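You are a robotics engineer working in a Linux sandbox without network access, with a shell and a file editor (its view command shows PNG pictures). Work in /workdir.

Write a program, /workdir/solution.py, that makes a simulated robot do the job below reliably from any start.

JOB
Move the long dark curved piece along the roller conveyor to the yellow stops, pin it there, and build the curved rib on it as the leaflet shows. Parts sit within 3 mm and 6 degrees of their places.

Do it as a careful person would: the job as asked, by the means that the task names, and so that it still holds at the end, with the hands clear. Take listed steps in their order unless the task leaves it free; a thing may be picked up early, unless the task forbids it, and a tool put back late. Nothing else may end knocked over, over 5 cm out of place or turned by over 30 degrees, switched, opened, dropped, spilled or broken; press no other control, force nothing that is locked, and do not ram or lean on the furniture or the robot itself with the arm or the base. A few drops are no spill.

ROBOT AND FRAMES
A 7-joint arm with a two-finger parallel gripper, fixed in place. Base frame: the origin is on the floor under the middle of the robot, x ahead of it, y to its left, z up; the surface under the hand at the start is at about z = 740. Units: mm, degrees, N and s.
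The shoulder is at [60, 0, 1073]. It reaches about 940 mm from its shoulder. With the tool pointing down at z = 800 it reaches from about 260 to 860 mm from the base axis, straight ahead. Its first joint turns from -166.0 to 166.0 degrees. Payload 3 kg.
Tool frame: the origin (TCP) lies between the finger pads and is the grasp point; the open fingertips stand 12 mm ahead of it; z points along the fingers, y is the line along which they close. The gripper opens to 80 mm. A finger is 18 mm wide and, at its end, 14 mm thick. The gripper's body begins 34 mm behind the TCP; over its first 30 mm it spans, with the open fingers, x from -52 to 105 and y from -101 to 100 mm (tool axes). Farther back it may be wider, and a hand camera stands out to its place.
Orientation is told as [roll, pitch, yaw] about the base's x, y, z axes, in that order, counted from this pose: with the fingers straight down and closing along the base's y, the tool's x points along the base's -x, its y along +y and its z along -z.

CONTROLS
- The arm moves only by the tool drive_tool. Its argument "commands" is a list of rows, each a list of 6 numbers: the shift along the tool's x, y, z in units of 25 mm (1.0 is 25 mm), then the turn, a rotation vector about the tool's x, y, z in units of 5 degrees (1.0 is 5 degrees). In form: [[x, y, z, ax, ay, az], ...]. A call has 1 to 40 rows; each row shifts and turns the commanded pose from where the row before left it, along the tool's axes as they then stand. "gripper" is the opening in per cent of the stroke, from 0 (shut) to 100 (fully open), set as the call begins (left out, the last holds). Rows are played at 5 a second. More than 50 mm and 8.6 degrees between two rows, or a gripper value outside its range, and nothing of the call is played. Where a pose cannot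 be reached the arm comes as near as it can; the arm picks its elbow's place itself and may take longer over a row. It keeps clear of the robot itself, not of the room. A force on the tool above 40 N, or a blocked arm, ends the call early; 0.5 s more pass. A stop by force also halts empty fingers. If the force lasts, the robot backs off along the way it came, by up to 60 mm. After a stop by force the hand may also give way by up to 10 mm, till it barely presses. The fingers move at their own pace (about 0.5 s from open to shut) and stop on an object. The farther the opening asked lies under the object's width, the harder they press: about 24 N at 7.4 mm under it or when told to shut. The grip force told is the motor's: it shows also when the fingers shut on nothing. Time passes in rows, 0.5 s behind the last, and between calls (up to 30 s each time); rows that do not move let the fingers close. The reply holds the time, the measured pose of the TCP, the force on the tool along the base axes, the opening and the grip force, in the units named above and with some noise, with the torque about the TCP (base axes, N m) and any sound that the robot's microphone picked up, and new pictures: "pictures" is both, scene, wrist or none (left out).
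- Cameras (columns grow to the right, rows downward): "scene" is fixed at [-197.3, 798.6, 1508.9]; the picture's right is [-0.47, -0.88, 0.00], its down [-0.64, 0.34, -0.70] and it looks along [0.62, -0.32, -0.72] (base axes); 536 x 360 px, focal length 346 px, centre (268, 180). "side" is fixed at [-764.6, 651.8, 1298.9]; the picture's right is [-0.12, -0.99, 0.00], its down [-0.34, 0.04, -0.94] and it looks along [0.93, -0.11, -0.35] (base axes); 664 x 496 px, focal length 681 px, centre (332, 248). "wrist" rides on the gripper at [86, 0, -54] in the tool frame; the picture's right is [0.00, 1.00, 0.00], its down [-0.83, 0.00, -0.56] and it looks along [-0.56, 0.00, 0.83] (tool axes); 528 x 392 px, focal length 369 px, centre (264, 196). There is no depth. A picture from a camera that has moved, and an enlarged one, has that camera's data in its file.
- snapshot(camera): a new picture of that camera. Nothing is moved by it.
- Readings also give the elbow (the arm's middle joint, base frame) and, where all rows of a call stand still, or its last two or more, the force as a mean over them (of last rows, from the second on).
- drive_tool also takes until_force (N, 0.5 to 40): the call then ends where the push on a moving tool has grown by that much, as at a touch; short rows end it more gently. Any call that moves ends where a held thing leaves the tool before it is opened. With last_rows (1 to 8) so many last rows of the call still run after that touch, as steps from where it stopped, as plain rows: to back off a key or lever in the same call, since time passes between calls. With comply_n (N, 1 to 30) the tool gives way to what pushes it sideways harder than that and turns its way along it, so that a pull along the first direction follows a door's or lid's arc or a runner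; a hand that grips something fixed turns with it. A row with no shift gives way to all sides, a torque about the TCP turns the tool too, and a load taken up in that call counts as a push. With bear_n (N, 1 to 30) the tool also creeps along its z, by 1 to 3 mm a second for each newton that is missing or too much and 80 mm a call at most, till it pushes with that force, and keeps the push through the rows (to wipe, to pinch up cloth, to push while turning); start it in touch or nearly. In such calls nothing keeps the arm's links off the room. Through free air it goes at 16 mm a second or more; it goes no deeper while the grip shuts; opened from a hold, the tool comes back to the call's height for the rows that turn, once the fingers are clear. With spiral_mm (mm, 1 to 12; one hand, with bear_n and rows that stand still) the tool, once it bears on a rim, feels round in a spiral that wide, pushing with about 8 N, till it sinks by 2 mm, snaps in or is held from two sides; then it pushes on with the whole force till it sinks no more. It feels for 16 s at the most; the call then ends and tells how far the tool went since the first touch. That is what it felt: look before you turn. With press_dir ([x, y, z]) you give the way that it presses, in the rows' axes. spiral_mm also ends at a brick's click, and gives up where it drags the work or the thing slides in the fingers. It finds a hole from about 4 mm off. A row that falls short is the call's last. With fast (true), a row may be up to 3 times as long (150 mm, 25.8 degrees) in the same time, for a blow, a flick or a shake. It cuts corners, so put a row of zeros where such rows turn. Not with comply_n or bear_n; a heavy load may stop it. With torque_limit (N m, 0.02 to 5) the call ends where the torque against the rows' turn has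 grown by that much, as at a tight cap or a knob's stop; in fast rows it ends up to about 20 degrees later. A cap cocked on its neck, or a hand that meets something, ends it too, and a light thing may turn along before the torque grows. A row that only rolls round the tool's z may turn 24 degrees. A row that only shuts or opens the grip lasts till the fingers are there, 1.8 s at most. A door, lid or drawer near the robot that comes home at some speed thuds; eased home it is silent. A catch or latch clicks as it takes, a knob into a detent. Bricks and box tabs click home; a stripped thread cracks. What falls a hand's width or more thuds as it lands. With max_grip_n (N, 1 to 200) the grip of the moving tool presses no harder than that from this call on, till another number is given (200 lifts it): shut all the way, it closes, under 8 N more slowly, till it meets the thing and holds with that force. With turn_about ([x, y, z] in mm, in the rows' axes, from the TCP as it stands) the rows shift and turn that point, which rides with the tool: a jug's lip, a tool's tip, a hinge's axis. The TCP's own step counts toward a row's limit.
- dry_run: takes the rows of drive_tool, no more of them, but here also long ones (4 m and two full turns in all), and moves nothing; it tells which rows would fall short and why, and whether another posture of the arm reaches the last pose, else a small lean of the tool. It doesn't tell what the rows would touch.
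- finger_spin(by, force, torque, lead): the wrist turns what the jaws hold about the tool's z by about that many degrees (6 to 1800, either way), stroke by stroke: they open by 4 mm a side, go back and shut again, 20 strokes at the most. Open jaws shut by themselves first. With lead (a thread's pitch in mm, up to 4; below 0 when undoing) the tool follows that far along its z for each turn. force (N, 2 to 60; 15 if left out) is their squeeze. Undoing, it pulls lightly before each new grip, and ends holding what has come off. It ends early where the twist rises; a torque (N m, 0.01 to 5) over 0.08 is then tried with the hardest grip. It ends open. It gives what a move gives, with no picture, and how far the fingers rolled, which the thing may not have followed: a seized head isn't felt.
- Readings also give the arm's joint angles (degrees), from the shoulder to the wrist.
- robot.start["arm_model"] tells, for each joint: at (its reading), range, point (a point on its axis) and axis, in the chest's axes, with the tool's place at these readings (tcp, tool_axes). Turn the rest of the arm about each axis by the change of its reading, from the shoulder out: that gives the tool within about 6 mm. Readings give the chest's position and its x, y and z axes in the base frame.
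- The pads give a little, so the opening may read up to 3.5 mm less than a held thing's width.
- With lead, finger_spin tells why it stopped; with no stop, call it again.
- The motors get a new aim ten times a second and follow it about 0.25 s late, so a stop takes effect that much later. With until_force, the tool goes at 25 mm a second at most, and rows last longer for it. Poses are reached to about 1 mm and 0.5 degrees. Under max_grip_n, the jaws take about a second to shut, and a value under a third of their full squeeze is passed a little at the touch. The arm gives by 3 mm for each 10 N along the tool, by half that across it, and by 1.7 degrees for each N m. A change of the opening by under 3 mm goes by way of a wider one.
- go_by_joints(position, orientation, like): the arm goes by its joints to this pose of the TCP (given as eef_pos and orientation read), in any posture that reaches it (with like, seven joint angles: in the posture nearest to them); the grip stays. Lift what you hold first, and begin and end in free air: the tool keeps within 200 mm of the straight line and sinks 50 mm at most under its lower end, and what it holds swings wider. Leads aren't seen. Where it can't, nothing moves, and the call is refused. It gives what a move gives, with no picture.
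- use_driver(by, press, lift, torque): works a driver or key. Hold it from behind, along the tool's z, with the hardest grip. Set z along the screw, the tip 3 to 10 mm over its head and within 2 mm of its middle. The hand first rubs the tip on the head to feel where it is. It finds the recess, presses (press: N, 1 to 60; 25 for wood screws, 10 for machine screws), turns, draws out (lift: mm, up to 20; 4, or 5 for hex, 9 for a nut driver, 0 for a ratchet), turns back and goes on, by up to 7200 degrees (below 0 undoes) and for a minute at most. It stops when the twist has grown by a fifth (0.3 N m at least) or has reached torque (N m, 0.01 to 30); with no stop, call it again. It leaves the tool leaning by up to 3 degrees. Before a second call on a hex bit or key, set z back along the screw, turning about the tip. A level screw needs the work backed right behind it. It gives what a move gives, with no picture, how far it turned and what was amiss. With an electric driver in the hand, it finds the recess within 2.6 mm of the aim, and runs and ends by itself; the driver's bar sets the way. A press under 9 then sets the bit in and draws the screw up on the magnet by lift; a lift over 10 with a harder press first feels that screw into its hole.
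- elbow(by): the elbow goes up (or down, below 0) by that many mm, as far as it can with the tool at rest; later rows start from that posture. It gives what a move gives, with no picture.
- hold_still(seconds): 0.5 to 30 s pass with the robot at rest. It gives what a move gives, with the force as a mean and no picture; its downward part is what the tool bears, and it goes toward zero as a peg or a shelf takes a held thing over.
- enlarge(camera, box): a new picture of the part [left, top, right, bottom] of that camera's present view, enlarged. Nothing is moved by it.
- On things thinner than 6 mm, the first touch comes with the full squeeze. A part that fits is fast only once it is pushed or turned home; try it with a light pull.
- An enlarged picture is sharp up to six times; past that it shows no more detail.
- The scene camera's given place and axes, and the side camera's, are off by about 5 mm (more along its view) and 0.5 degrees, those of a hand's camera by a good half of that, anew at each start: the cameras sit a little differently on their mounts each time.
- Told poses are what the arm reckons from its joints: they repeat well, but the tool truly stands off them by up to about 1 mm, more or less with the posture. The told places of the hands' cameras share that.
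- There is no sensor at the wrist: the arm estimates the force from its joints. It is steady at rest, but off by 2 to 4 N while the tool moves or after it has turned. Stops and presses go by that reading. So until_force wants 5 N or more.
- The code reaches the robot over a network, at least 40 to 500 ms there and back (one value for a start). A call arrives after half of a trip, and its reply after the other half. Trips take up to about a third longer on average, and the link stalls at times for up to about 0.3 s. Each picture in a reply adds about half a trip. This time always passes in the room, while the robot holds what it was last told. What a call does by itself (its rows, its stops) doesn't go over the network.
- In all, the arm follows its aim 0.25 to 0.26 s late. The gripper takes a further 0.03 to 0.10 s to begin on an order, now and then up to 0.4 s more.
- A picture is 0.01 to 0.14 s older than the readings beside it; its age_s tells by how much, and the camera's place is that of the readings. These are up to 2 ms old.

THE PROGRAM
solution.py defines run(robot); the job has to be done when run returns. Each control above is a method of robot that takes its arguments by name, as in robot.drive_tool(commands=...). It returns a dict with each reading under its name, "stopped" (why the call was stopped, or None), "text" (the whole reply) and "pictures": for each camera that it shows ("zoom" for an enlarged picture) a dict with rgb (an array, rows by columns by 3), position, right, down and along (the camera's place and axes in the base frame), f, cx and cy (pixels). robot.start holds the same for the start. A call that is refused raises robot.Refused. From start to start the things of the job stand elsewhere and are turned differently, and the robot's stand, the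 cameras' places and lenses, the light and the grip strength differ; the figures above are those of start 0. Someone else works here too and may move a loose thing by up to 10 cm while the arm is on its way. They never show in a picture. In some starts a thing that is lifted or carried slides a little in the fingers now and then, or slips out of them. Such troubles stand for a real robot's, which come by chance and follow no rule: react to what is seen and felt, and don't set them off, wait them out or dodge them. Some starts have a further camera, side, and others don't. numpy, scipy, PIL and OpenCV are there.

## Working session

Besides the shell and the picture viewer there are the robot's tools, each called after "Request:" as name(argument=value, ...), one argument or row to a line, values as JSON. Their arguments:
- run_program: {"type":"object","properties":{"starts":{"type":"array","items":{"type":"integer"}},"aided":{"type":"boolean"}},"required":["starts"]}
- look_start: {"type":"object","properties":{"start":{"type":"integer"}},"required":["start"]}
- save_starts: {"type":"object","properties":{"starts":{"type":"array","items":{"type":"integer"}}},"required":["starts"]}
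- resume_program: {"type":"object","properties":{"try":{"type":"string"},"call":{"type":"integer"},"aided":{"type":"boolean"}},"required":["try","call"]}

Start 0 reads:
t: 0.0
eef_pos: [412.8, 255.1, 1079.0]
orientation: [0.0, 0.0, -0.1]
force: [0.0, 0.0, 0.0]
torque: [0.0, 0.0, 0.0]
width: 79.9
finger_force: 0.2
joint angles: [33.8, -19.7, 1.9, 138.5, 0.7, 61.3, 35.3]
elbow: [34.0, -14.1, 1398.0]
chest position: [0.1, -0.0, 1072.9]
chest axes: [[1.0, -0.0002, 0.0], [0.0002, 1.0, 0.0], [0.0, 0.0, 1.0]]
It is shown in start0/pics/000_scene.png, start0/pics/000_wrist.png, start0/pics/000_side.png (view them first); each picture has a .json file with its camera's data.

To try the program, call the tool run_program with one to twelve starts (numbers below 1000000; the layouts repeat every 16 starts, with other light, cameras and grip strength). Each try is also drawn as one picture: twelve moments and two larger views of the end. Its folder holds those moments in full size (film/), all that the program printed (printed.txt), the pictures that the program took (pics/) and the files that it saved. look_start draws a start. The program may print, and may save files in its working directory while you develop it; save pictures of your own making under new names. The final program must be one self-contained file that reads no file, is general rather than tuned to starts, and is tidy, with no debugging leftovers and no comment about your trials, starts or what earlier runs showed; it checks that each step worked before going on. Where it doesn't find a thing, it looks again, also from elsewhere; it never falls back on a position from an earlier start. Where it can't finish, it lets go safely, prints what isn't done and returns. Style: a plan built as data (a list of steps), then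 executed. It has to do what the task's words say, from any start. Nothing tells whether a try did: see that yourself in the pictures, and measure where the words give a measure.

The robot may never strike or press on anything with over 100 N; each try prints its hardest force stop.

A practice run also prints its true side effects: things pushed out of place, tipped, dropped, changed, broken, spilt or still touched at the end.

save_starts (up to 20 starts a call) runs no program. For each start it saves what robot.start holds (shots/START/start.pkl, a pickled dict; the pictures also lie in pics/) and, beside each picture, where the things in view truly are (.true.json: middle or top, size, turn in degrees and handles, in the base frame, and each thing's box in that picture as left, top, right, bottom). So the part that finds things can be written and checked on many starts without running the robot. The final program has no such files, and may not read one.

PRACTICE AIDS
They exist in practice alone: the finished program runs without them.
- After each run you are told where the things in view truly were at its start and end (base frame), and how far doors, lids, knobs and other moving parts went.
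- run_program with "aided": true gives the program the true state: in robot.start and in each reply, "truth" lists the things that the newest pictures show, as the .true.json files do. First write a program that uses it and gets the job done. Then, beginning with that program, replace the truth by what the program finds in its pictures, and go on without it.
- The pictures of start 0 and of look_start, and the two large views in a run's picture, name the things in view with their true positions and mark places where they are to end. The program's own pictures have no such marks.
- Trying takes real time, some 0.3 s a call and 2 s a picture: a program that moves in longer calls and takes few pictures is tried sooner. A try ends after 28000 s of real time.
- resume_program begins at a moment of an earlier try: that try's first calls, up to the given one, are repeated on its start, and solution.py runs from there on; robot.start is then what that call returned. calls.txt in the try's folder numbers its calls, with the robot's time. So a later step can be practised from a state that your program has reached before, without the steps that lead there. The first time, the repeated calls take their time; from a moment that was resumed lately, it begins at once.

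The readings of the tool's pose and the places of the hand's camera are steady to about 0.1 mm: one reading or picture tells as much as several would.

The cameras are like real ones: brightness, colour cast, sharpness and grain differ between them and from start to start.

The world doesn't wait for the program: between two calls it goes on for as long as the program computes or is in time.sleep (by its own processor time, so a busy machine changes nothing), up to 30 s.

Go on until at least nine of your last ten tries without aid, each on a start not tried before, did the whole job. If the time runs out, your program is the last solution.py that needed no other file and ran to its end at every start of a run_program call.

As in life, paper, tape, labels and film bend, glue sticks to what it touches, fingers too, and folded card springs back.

```bash
cd /workdir; ls -laR . | head -50; cat start0/pics/*.json; nproc; free -g; python3 -c "import numpy, scipy, cv2, PIL; print(numpy.__version__, scipy.__version__, cv2.__version__, PIL.__version__)"
```

```text
.:
total 16
drwxr-xr-x  4 agent agent 4096 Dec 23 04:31 .
drwxr-xr-x 22 root  root  4096 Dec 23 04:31 ..
drwxr-xr-x  2 agent agent 4096 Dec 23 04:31 pics
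drwxr-xr-x  3 agent agent 4096 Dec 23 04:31 start0

./pics:
total 8
drwxr-xr-x 2 agent agent 4096 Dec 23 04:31 .
drwxr-xr-x 4 agent agent 4096 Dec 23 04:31 ..

./start0:
total 12
drwxr-xr-x 3 agent agent 4096 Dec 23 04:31 .
drwxr-xr-x 4 agent agent 4096 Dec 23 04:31 ..
drwxr-xr-x 2 agent agent 4096 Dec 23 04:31 pics

./start0/pics:
total 1124
drwxr-xr-x 2 agent agent   4096 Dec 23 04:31 .
drwxr-xr-x 3 agent agent   4096 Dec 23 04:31 ..
-rw-r--r-- 1 agent agent    198 Jan  1  1970 000_scene.json
-rw-r--r-- 1 agent agent 346616 Jan  1  1970 000_scene.png
-rw-r--r-- 1 agent agent    198 Jan  1  1970 000_side.json
-rw-r--r-- 1 agent agent 489730 Jan  1  1970 000_side.png
-rw-r--r-- 1 agent agent    191 Jan  1  1970 000_wrist.json
-rw-r--r-- 1 agent agent 286818 Jan  1  1970 000_wrist.png
{"position": [-197.3, 798.6, 1508.9], "right": [-0.4667, -0.8844, 0.0], "down": [-0.6356, 0.3353, -0.6954], "along": [0.6151, -0.3245, -0.7186], "f": 345.6, "cx": 268.0, "cy": 180.0, "age_s": 0.105}{"position": [-764.6, 651.8, 1298.9], "right": [-0.1222, -0.9925, 0.0], "down": [-0.3427, 0.0422, -0.9385], "along": [0.9315, -0.1147, -0.3453], "f": 681.4, "cx": 332.0, "cy": 248.0, "age_s": 0.106}{"position": [326.9, 255.3, 1133.0], "right": [0.0004, 1.0, 0.0008], "down": [0.827, -0.0008, 0.5623], "along": [0.5623, 0.0004, -0.827], "f": 368.9, "cx": 264.0, "cy": 196.0, "age_s": 0.096}2
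               total        used        free      shared  buff/cache   available
Mem:               3           0           3           0           0           3
Swap:              0           0           0
2.3.5 1.16.1 4.12.0 12.3.0
```

View /workdir/start0/pics/000_scene.png

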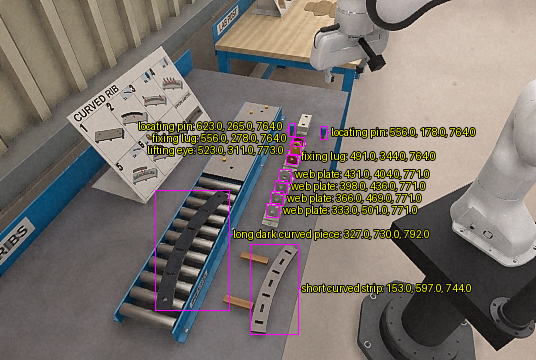

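View /workdir/start0/pics/000_wrist.png

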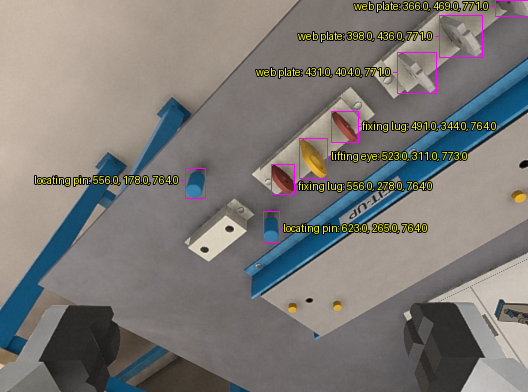

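View /workdir/start0/pics/000_side.png

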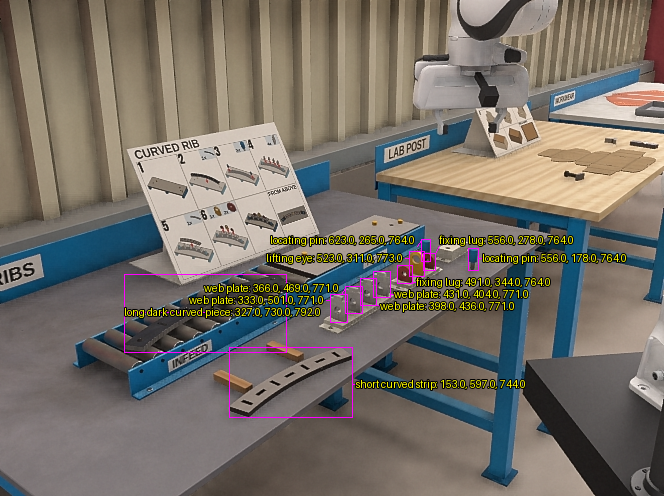

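Request:
save_starts(
  starts=[0,1,2,3,4,5,6,7,8,9,10,11,12,13,14,15],
)

```text
shots/0: start.pkl, pics/000_scene.true.json, pics/000_wrist.true.json, pics/000_side.true.json
shots/1: start.pkl, pics/000_scene.true.json, pics/000_wrist.true.json, pics/000_side.true.json
shots/2: start.pkl, pics/000_scene.true.json, pics/000_wrist.true.json, pics/000_side.true.json
shots/3: start.pkl, pics/000_scene.true.json, pics/000_wrist.true.json, pics/000_side.true.json
shots/4: start.pkl, pics/000_scene.true.json, pics/000_wrist.true.json, pics/000_side.true.json
shots/5: start.pkl, pics/000_scene.true.json, pics/000_wrist.true.json, pics/000_side.true.json
shots/6: start.pkl, pics/000_scene.true.json, pics/000_wrist.true.json, pics/000_side.true.json
shots/7: start.pkl, pics/000_scene.true.json, pics/000_wrist.true.json, pics/000_side.true.json
shots/8: start.pkl, pics/000_scene.true.json, pics/000_wrist.true.json, pics/000_side.true.json
shots/9: start.pkl, pics/000_scene.true.json, pics/000_wrist.true.json, pics/000_side.true.json
shots/10: start.pkl, pics/000_scene.true.json, pics/000_wrist.true.json, pics/000_side.true.json
shots/11: start.pkl, pics/000_scene.true.json, pics/000_wrist.true.json, pics/000_side.true.json
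shots/12: start.pkl, pics/000_scene.true.json, pics/000_wrist.true.json, pics/000_side.true.json
shots/13: start.pkl, pics/000_scene.true.json, pics/000_wrist.true.json, pics/000_side.true.json
shots/14: start.pkl, pics/000_scene.true.json, pics/000_wrist.true.json, pics/000_side.true.json
shots/15: start.pkl, pics/000_scene.true.json, pics/000_wrist.true.json, pics/000_side.true.json
```

Request:
look_start(
  start=1,
)

```text
t: 0.0
eef_pos: [371.3, 141.6, 1089.9]
orientation: [0.1, 0.0, -0.1]
force: [0.0, 0.0, 0.0]
torque: [0.0, 0.0, 0.0]
width: 80.2
finger_force: 0.0
joint angles: [23.4, -38.4, 1.0, 151.5, 0.7, 66.9, 23.9]
elbow: [-61.0, -51.1, 1371.9]
chest position: [0.0, -0.1, 1073.0]
chest axes: [[1.0, -0.0002, 0.0], [0.0002, 1.0, 0.0], [0.0, 0.0, 1.0]]
pictures: runs/002_start1/pics/000_scene.png, runs/002_start1/pics/000_wrist.png, runs/002_start1/pics/000_side.png
```

```bash
cd /workdir; ls -R shots/0; cat shots/0/pics/*.true.json; python3 -c "
import pickle
d=pickle.load(open('shots/0/start.pkl','rb'))
for k,v in d.items():
    if k=='pictures':
        for c,p in v.items(): print(c,{a:(b if a!='rgb' else b.shape) for a,b in p.items()})
    else: print(k,v)
"
```

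```text
shots/0:
pics
start.pkl

shots/0/pics:
000_scene.json
000_scene.png
000_scene.true.json
000_side.json
000_side.png
000_side.true.json
000_wrist.json
000_wrist.png
000_wrist.true.json
{"time_s": 0.0, "things": [{"name": "long dark curved piece", "centre": [327.0, 730.0, 792.0], "size": [354.0, 66.0, 8.0], "yaw": -45.0, "tilt": 0, "foot_top_z": [788.0, 796.0], "box": [155, 190, 229, 310]}, {"name": "short curved strip", "centre": [153.0, 597.0, 744.0], "size": [238.0, 48.0, 8.0], "yaw": -50.0, "tilt": 0, "foot_top_z": [740.0, 748.0], "box": [250, 244, 298, 334]}, {"name": "web plate", "centre": [333.0, 501.0, 771.0], "size": [34.0, 6.0, 55.0], "yaw": 45.0, "tilt": 0, "foot_top_z": [743.0, 798.0], "box": [266, 203, 279, 217]}, {"name": "web plate", "centre": [366.0, 469.0, 771.0], "size": [34.0, 6.0, 55.0], "yaw": 45.0, "tilt": 0, "foot_top_z": [743.0, 798.0], "box": [271, 191, 283, 205]}, {"name": "web plate", "centre": [398.0, 436.0, 771.0], "size": [34.0, 6.0, 55.0], "yaw": 45.0, "tilt": 0, "foot_top_z": [743.0, 798.0], "box": [275, 180, 287, 194]}, {"name": "web plate", "centre": [431.0, 404.0, 771.0], "size": [34.0, 6.0, 55.0], "yaw": 45.0, "tilt": 0, "foot_top_z": [743.0, 798.0], "box": [279, 169, 291, 183]}, {"name": "fixing lug", "centre": [491.0, 344.0, 764.0], "size": [34.0, 6.0, 40.0], "yaw": 45.0, "tilt": 0, "foot_top_z": [743.0, 784.0], "box": [286, 154, 297, 164]}, {"name": "lifting eye", "centre": [523.0, 311.0, 773.0], "size": [34.0, 6.0, 58.0], "yaw": 45.0, "tilt": 0, "foot_top_z": [743.0, 802.0], "box": [290, 141, 301, 155]}, {"name": "fixing lug", "centre": [556.0, 278.0, 764.0], "size": [34.0, 6.0, 40.0], "yaw": 45.0, "tilt": 0, "foot_top_z": [743.0, 784.0], "box": [293, 137, 304, 146]}, {"name": "locating pin", "centre": [623.0, 265.0, 764.0], "size":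 [19.0, 19.0, 48.0], "yaw": -60.0, "tilt": 0, "foot_top_z": [740.0, 788.0], "box": [289, 123, 295, 136]}, {"name": "locating pin", "centre": [556.0, 178.0, 764.0], "size": [19.0, 19.0, 48.0], "yaw": -176.0, "tilt": 0, "foot_top_z": [740.0, 788.0], "box": [320, 126, 327, 139]}]}{"time_s": 0.0, "things": [{"name": "long dark curved piece", "centre": [327.0, 730.0, 792.0], "size": [354.0, 66.0, 8.0], "yaw": -45.0, "tilt": 0, "foot_top_z": [788.0, 796.0], "box": [124, 274, 286, 352]}, {"name": "short curved strip", "centre": [153.0, 597.0, 744.0], "size": [238.0, 48.0, 8.0], "yaw": -50.0, "tilt": 0, "foot_top_z": [740.0, 748.0], "box": [229, 347, 352, 417]}, {"name": "web plate", "centre": [333.0, 501.0, 771.0], "size": [34.0, 6.0, 55.0], "yaw": 45.0, "tilt": 0, "foot_top_z": [743.0, 798.0], "box": [330, 294, 347, 322]}, {"name": "web plate", "centre": [366.0, 469.0, 771.0], "size": [34.0, 6.0, 55.0], "yaw": 45.0, "tilt": 0, "foot_top_z": [743.0, 798.0], "box": [345, 286, 362, 313]}, {"name": "web plate", "centre": [398.0, 436.0, 771.0], "size": [34.0, 6.0, 55.0], "yaw": 45.0, "tilt": 0, "foot_top_z": [743.0, 798.0], "box": [360, 278, 376, 305]}, {"name": "web plate", "centre": [431.0, 404.0, 771.0], "size": [34.0, 6.0, 55.0], "yaw": 45.0, "tilt": 0, "foot_top_z": [743.0, 798.0], "box": [373, 271, 390, 297]}, {"name": "fixing lug", "centre": [491.0, 344.0, 764.0], "size": [34.0, 6.0, 40.0], "yaw": 45.0, "tilt": 0, "foot_top_z": [743.0, 784.0], "box": [397, 265, 412, 283]}, {"name": "lifting eye", "centre": [523.0, 311.0, 773.0], "size": [34.0, 6.0, 58.0], "yaw": 45.0, "tilt": 0, "foot_top_z": [743.0, 802.0], "box": [409, 251, 424, 276]}, {"name": "fixing lug", "centre": [556.0, 278.0, 764.0], "size": [34.0, 6.0, 40.0], "yaw": 45.0, "tilt": 0, "foot_top_z": [743.0, 784.0], "box":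 [423, 253, 435, 270]}, {"name": "locating pin", "centre": [623.0, 265.0, 764.0], "size": [19.0, 19.0, 48.0], "yaw": -60.0, "tilt": 0, "foot_top_z": [740.0, 788.0], "box": [421, 239, 430, 261]}, {"name": "locating pin", "centre": [556.0, 178.0, 764.0], "size": [19.0, 19.0, 48.0], "yaw": -176.0, "tilt": 0, "foot_top_z": [740.0, 788.0], "box": [468, 248, 478, 270]}]}{"time_s": 0.0, "things": [{"name": "long dark curved piece", "centre": [327.0, 730.0, 792.0], "size": [354.0, 66.0, 8.0], "yaw": -45.0, "tilt": 0, "foot_top_z": [788.0, 796.0]}, {"name": "short curved strip", "centre": [153.0, 597.0, 744.0], "size": [238.0, 48.0, 8.0], "yaw": -50.0, "tilt": 0, "foot_top_z": [740.0, 748.0]}, {"name": "web plate", "centre": [333.0, 501.0, 771.0], "size": [34.0, 6.0, 55.0], "yaw": 45.0, "tilt": 0, "foot_top_z": [743.0, 798.0]}, {"name": "web plate", "centre": [366.0, 469.0, 771.0], "size": [34.0, 6.0, 55.0], "yaw": 45.0, "tilt": 0, "foot_top_z": [743.0, 798.0], "box": [495, 0, 528, 16]}, {"name": "web plate", "centre": [398.0, 436.0, 771.0], "size": [34.0, 6.0, 55.0], "yaw": 45.0, "tilt": 0, "foot_top_z": [743.0, 798.0], "box": [439, 15, 482, 57]}, {"name": "web plate", "centre": [431.0, 404.0, 771.0], "size": [34.0, 6.0, 55.0], "yaw": 45.0, "tilt": 0, "foot_top_z": [743.0, 798.0], "box": [397, 52, 436, 93]}, {"name": "fixing lug", "centre": [491.0, 344.0, 764.0], "size": [34.0, 6.0, 40.0], "yaw": 45.0, "tilt": 0, "foot_top_z": [743.0, 784.0], "box": [331, 111, 358, 142]}, {"name": "lifting eye", "centre": [523.0, 311.0, 773.0], "size": [34.0, 6.0, 58.0], "yaw": 45.0, "tilt": 0, "foot_top_z": [743.0, 802.0], "box": [299, 138, 327, 178]}, {"name": "fixing lug", "centre": [556.0, 278.0, 764.0], "size": [34.0, 6.0, 40.0], "yaw": 45.0, "tilt": 0, "foot_top_z": [743.0, 784.0], "box":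 [271, 164, 294, 194]}, {"name": "locating pin", "centre": [623.0, 265.0, 764.0], "size": [19.0, 19.0, 48.0], "yaw": -60.0, "tilt": 0, "foot_top_z": [740.0, 788.0], "box": [263, 211, 279, 242]}, {"name": "locating pin", "centre": [556.0, 178.0, 764.0], "size": [19.0, 19.0, 48.0], "yaw": -176.0, "tilt": 0, "foot_top_z": [740.0, 788.0], "box": [185, 168, 205, 198]}]}stopped None
text t: 0.0
eef_pos: [412.8, 255.1, 1079.0]
orientation: [0.0, 0.0, -0.1]
force: [0.0, 0.0, 0.0]
torque: [0.0, 0.0, 0.0]
width: 79.9
finger_force: 0.2
joint angles: [33.8, -19.7, 1.9, 138.5, 0.7, 61.3, 35.3]
elbow: [34.0, -14.1, 1398.0]
chest position: [0.1, -0.0, 1072.9]
chest axes: [[1.0, -0.0002, 0.0], [0.0002, 1.0, 0.0], [0.0, 0.0, 1.0]]
t 0.0
eef_pos [412.8, 255.1, 1079.0]
orientation [0.0, 0.0, -0.1]
force [0.0, 0.0, 0.0]
torque [0.0, 0.0, 0.0]
width 79.9
finger_force 0.2
joint angles [33.8, -19.7, 1.9, 138.5, 0.7, 61.3, 35.3]
elbow [34.0, -14.1, 1398.0]
chest position [0.1, -0.0, 1072.9]
chest axes [[1.0, -0.0002, 0.0], [0.0002, 1.0, 0.0], [0.0, 0.0, 1.0]]
scene {'position': array([-197.3,  798.6, 1508.9]), 'right': array([-0.4667, -0.8844,  0.    ]), 'down': array([-0.6356,  0.3353, -0.6954]), 'along': array([ 0.6151, -0.3245, -0.7186]), 'f': 345.6, 'cx': 268.0, 'cy': 180.0, 'age_s': 0.105, 'rgb': (360, 536, 3)}
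wrist {'position': array([ 326.9,  255.3, 1133. ]), 'right': array([4.e-04, 1.e+00, 8.e-04]), 'down': array([ 8.270e-01, -8.000e-04,  5.623e-01]), 'along': array([ 5.623e-01,  4.000e-04, -8.270e-01]), 'f': 368.9, 'cx': 264.0, 'cy': 196.0, 'age_s': 0.096, 'rgb': (392, 528, 3)}
side {'position': array([-764.6,  651.8, 1298.9]), 'right': array([-0.1222, -0.9925,  0.    ]), 'down': array([-0.3427,  0.0422, -0.9385]), 'along': array([ 0.9315, -0.1147, -0.3453]), 'f': 681.4, 'cx': 332.0, 'cy': 248.0, 'age_s': 0.106, 'rgb': (496, 664, 3)}
arm_model {'at': [33.8, -19.74, 1.94, 138.47, 0.74, 61.27, 35.3], 'range': [[-164.0, 164.0], [-99.0, 99.0], [-164.0, 164.0], [6.0, 174.0], [-164.0, 164.0], [-33.0, 179.0], [-209.0, 119.0]], 'point': [[60.0, 0.0, 0.0], [60.0, 0.0, 0.0], [-28.7, -59.4, 297.4], [34.3, -13.9, 325.3], [341.0, 204.3, 213.0], [341.0, 204.3, 213.0], [412.8, 255.1, 106.0]], 'axis': [[0.0, 0.0, 1.0], [-0.5563, 0.831, 0.0], [-0.2806, -0.1878, 0.9413], [-0.5824, 0.8128, -0.0114], [0.7159, 0.5062, -0.4809], [-0.5774, 0.8165, 0.0], [-0.0001, -0.0001, -1.0]], 'slides': [False, False, False, False, False, False, False], 'tcp': [412.8, 255.1, 6.0], 'tool_axes': [[-1.0, 0.0007, 0.0001], [0.0007, 1.0, -0.0001], [-0.0001, -0.0001, -1.0]]}
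```

```bash
cd /workdir; python3 -c "
from PIL import Image
W=Image.new('RGB',(536*4,360*4))
for i in range(16):
    W.paste(Image.open(f'shots/{i}/pics/000_scene.png'),((i%4)*536,(i//4)*360))
W.save('m_scene.png')
W=Image.new('RGB',(528*4,392*4))
for i in range(16):
    W.paste(Image.open(f'shots/{i}/pics/000_wrist.png'),((i%4)*528,(i//4)*392))
W.save('m_wrist.png')
"
```

```text
(no output)
```

View /workdir/m_scene.png

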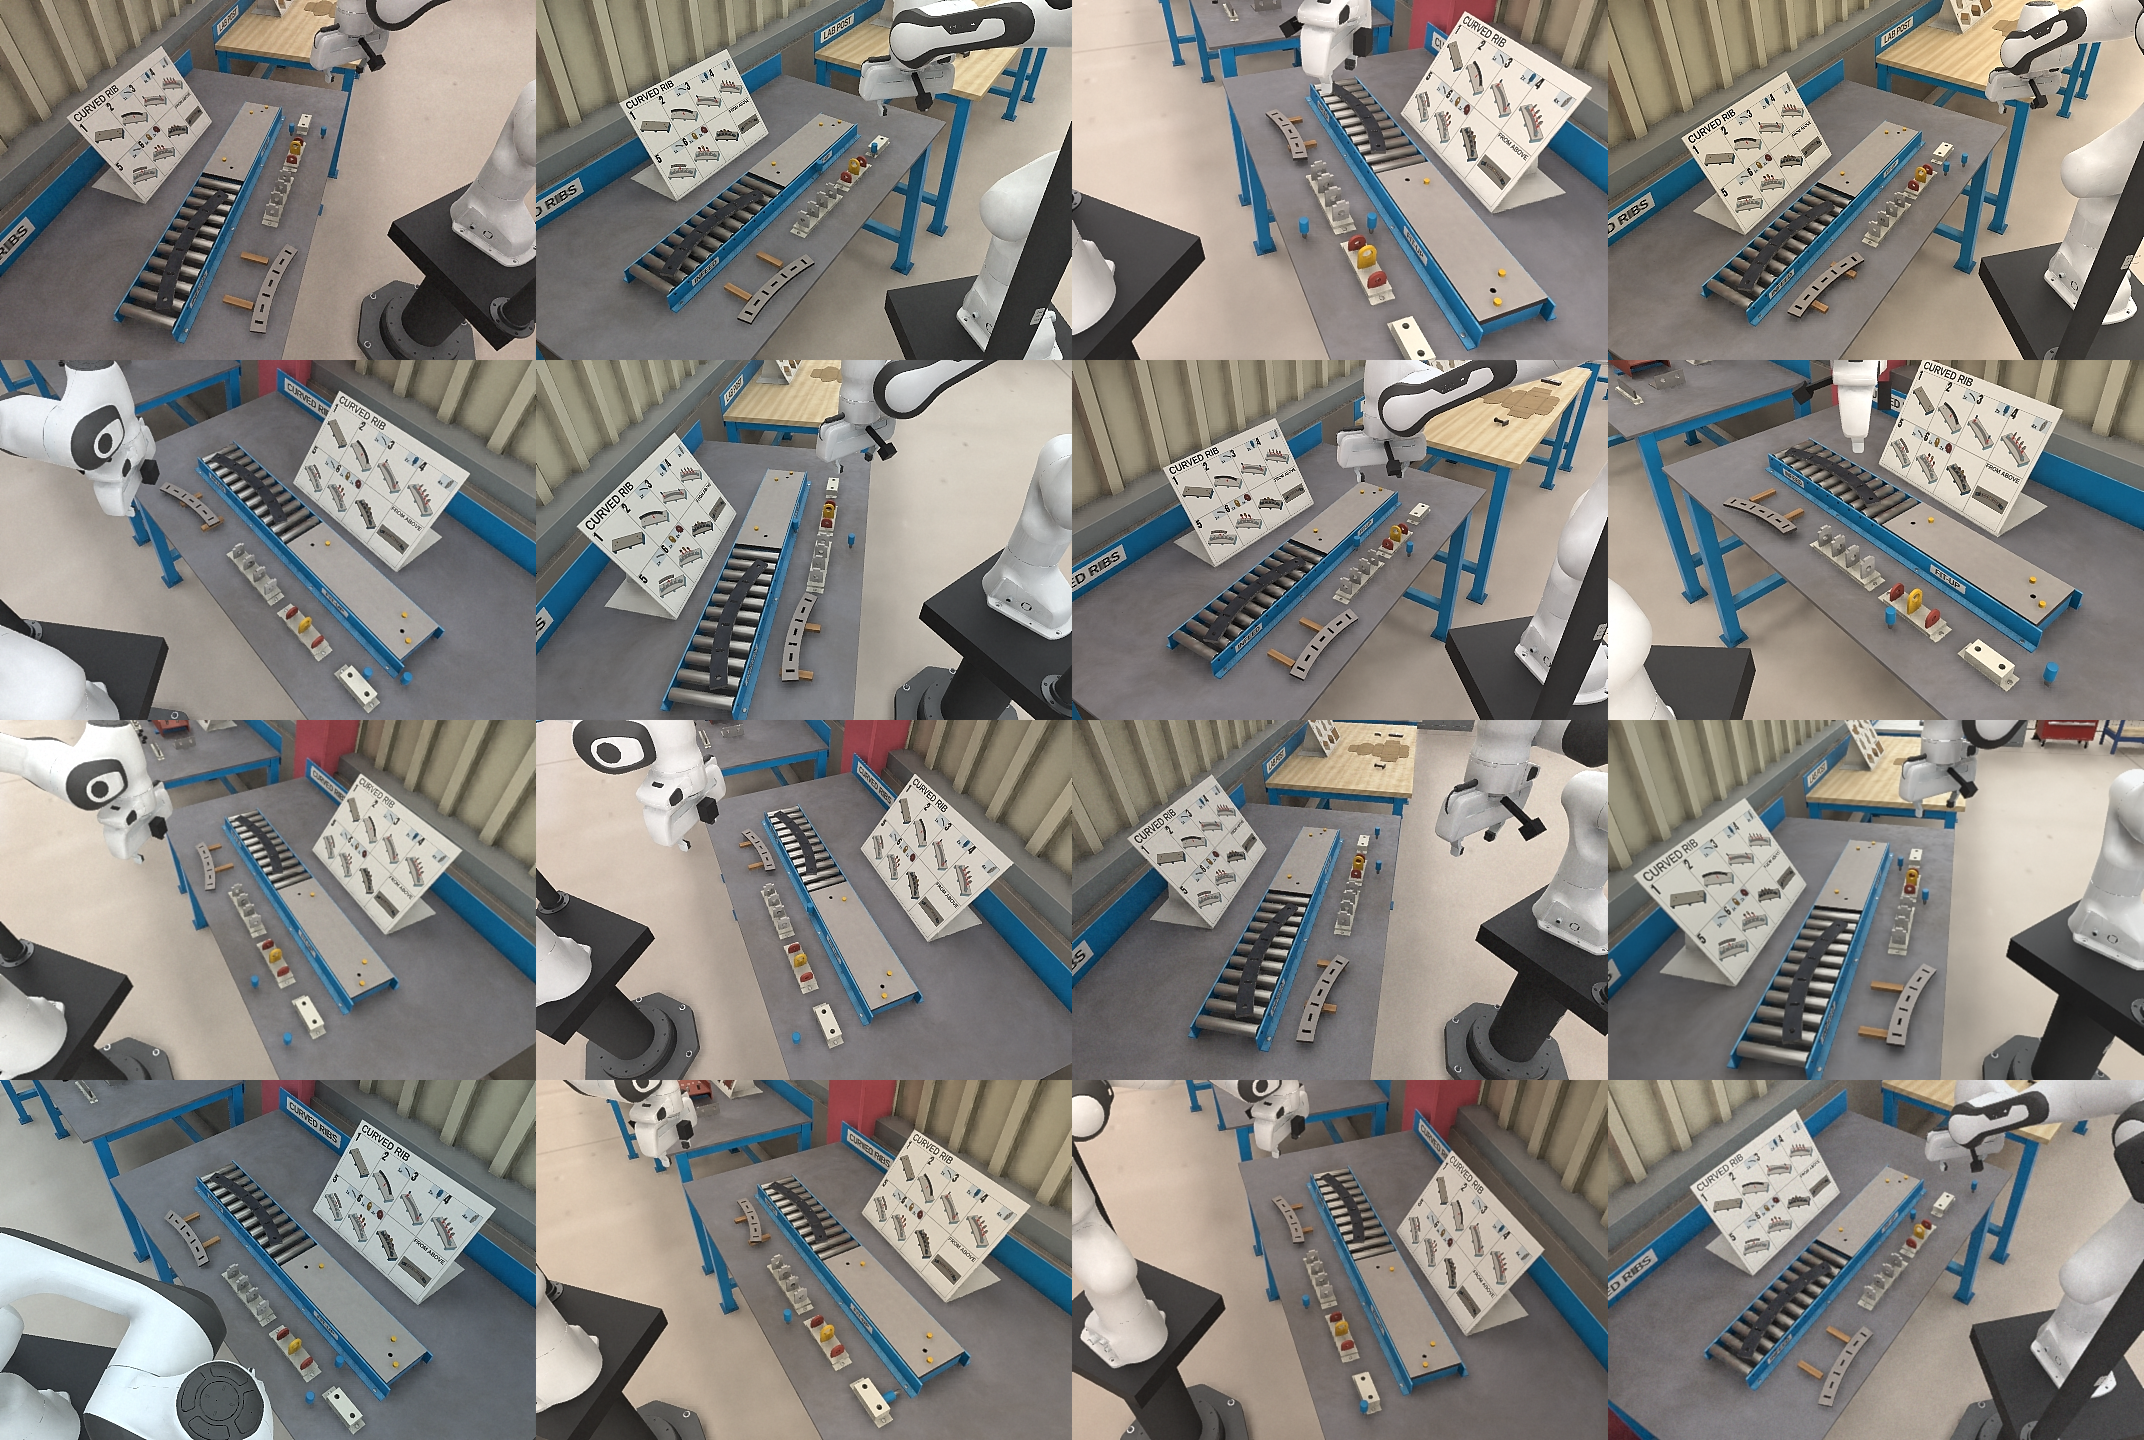

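View /workdir/m_wrist.png

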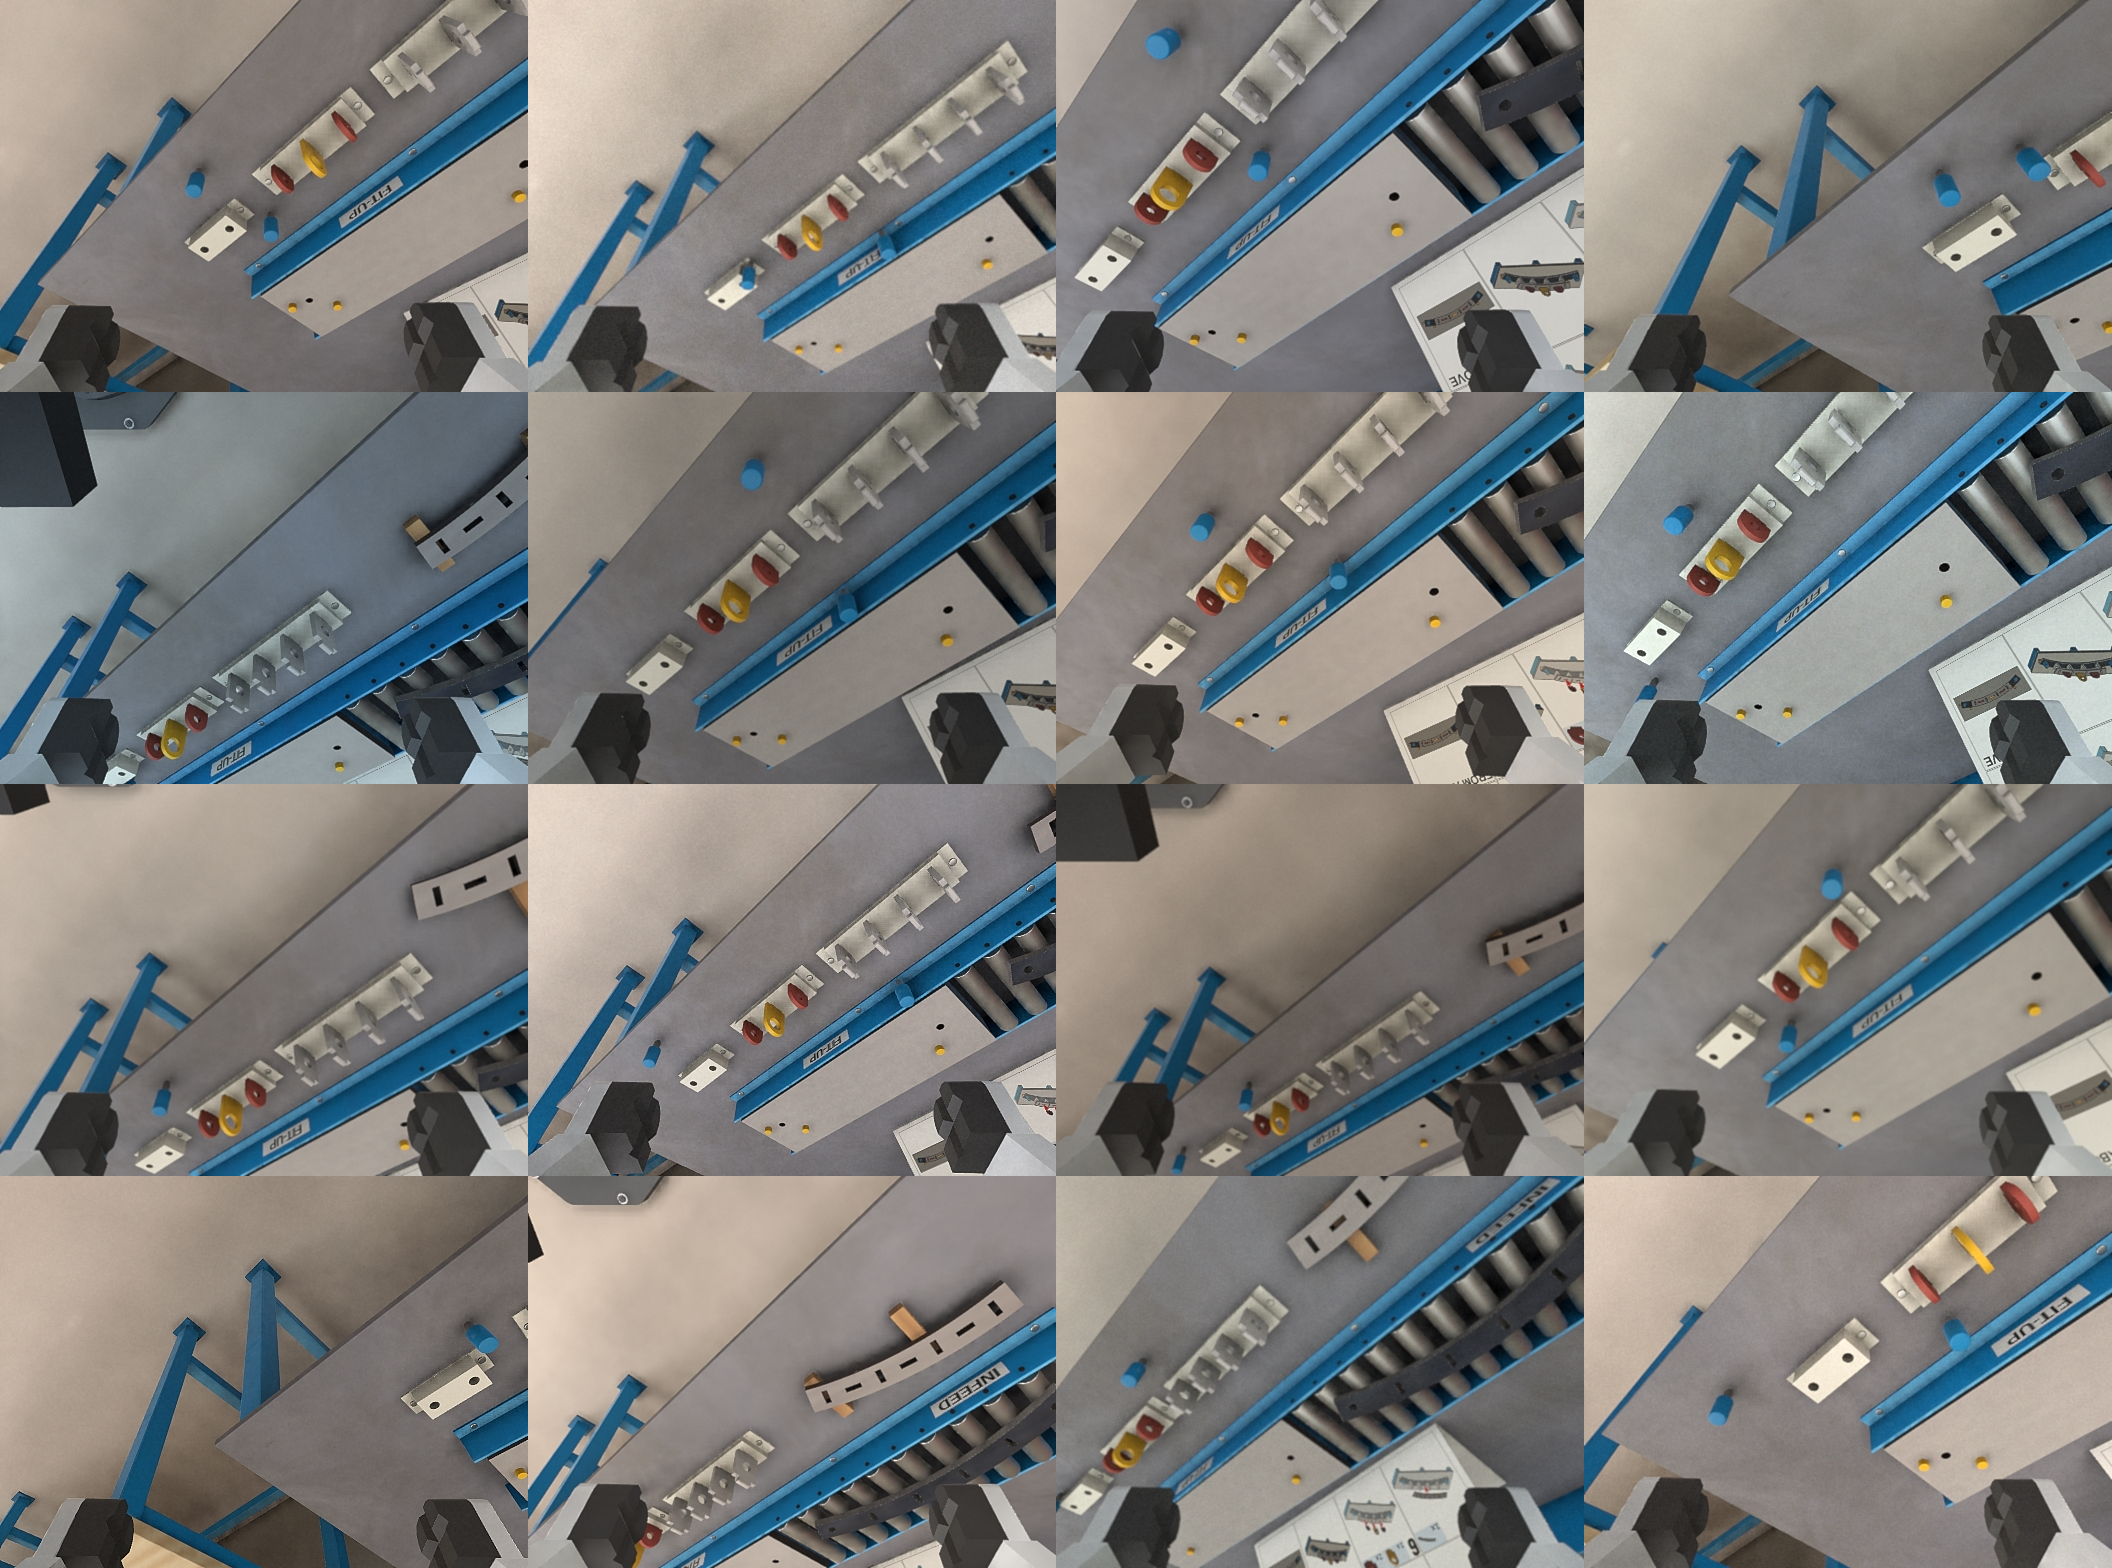

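```bash
cd /workdir; python3 -c "
import json,pickle
for i in range(16):
    d=json.load(open(f'shots/{i}/pics/000_scene.true.json'))
    s=pickle.load(open(f'shots/{i}/start.pkl','rb'))
    print('---',i,s['eef_pos'],s['chest position'],s['joint angles'])
    for t in d['things']:
        print('  ',t['name'][:12],t['centre'],t['size'],t['yaw'],t['tilt'],t['foot_top_z'])
"
```

```text
--- 0 [412.8, 255.1, 1079.0] [0.1, -0.0, 1072.9] [33.8, -19.7, 1.9, 138.5, 0.7, 61.3, 35.3]
   long dark cu [327.0, 730.0, 792.0] [354.0, 66.0, 8.0] -45.0 0 [788.0, 796.0]
   short curved [153.0, 597.0, 744.0] [238.0, 48.0, 8.0] -50.0 0 [740.0, 748.0]
   web plate [333.0, 501.0, 771.0] [34.0, 6.0, 55.0] 45.0 0 [743.0, 798.0]
   web plate [366.0, 469.0, 771.0] [34.0, 6.0, 55.0] 45.0 0 [743.0, 798.0]
   web plate [398.0, 436.0, 771.0] [34.0, 6.0, 55.0] 45.0 0 [743.0, 798.0]
   web plate [431.0, 404.0, 771.0] [34.0, 6.0, 55.0] 45.0 0 [743.0, 798.0]
   fixing lug [491.0, 344.0, 764.0] [34.0, 6.0, 40.0] 45.0 0 [743.0, 784.0]
   lifting eye [523.0, 311.0, 773.0] [34.0, 6.0, 58.0] 45.0 0 [743.0, 802.0]
   fixing lug [556.0, 278.0, 764.0] [34.0, 6.0, 40.0] 45.0 0 [743.0, 784.0]
   locating pin [623.0, 265.0, 764.0] [19.0, 19.0, 48.0] -60.0 0 [740.0, 788.0]
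   locating pin [556.0, 178.0, 764.0] [19.0, 19.0, 48.0] -176.0 0 [740.0, 788.0]
--- 1 [371.3, 141.6, 1089.9] [0.0, -0.1, 1073.0] [23.4, -38.4, 1.0, 151.5, 0.7, 66.9, 23.9]
   long dark cu [398.0, 589.0, 792.0] [354.0, 66.0, 8.0] -45.0 0 [788.0, 796.0]
   short curved [224.0, 459.0, 744.0] [238.0, 48.0, 8.0] -50.0 0 [740.0, 748.0]
   web plate [404.0, 360.0, 771.0] [34.0, 6.0, 55.0] 45.0 0 [743.0, 798.0]
   web plate [436.0, 327.0, 771.0] [34.0, 6.0, 55.0] 45.0 0 [743.0, 798.0]
   web plate [469.0, 295.0, 771.0] [34.0, 6.0, 55.0] 45.0 0 [743.0, 798.0]
   web plate [501.0, 262.0, 771.0] [34.0, 6.0, 55.0] 45.0 0 [743.0, 798.0]
   fixing lug [561.0, 202.0, 764.0] [34.0, 6.0, 40.0] 45.0 0 [743.0, 784.0]
   lifting eye [594.0, 170.0, 773.0] [34.0, 6.0, 58.0] 45.0 0 [743.0, 802.0]
   fixing lug [627.0, 137.0, 764.0] [34.0, 6.0, 40.0] 45.0 0 [743.0, 784.0]
   locating pin [617.0, 268.0, 768.0] [19.0, 19.0, 48.0] -90.0 0 [744.0, 792.0]
   locating pin [675.0, 82.0, 767.0] [19.0, 19.0, 48.0] 14.0 0 [743.0, 791.0]
--- 2 [365.4, 424.4, 1039.1] [0.1, -0.2, 1072.9] [54.0, -2.2, 0.3, 126.2, 0.0, 56.1, 54.3]
   long dark cu [292.0, 695.0, 792.0] [354.0, 66.0, 8.0] -45.0 0 [788.0, 796.0]
   short curved [149.0, 591.0, 756.0] [238.0, 48.0, 8.0] -42.0 0 [752.0, 760.0]
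   web plate [298.0, 466.0, 771.0] [34.0, 6.0, 55.0] 45.0 0 [743.0, 798.0]
   web plate [330.0, 433.0, 771.0] [34.0, 6.0, 55.0] 45.0 0 [743.0, 798.0]
   web plate [363.0, 401.0, 771.0] [34.0, 6.0, 55.0] 45.0 0 [743.0, 798.0]
   web plate [395.0, 368.0, 771.0] [34.0, 6.0, 55.0] 45.0 0 [743.0, 798.0]
   fixing lug [455.0, 308.0, 764.0] [34.0, 6.0, 40.0] 45.0 0 [743.0, 784.0]
   lifting eye [488.0, 276.0, 773.0] [34.0, 6.0, 58.0] 45.0 0 [743.0, 802.0]
   fixing lug [520.0, 243.0, 764.0] [34.0, 6.0, 40.0] 45.0 0 [743.0, 784.0]
   locating pin [348.0, 301.0, 764.0] [19.0, 19.0, 48.0] 148.0 0 [740.0, 788.0]
   locating pin [462.0, 368.0, 764.0] [19.0, 19.0, 48.0] -176.0 0 [740.0, 788.0]Traceback (most recent call last):
  File "<string>", line 8, in <module>
    print('  ',t['name'][:12],t['centre'],t['size'],t['yaw'],t['tilt'],t['foot_top_z'])
                                          ~^^^^^^^^
KeyError: 'size'
```

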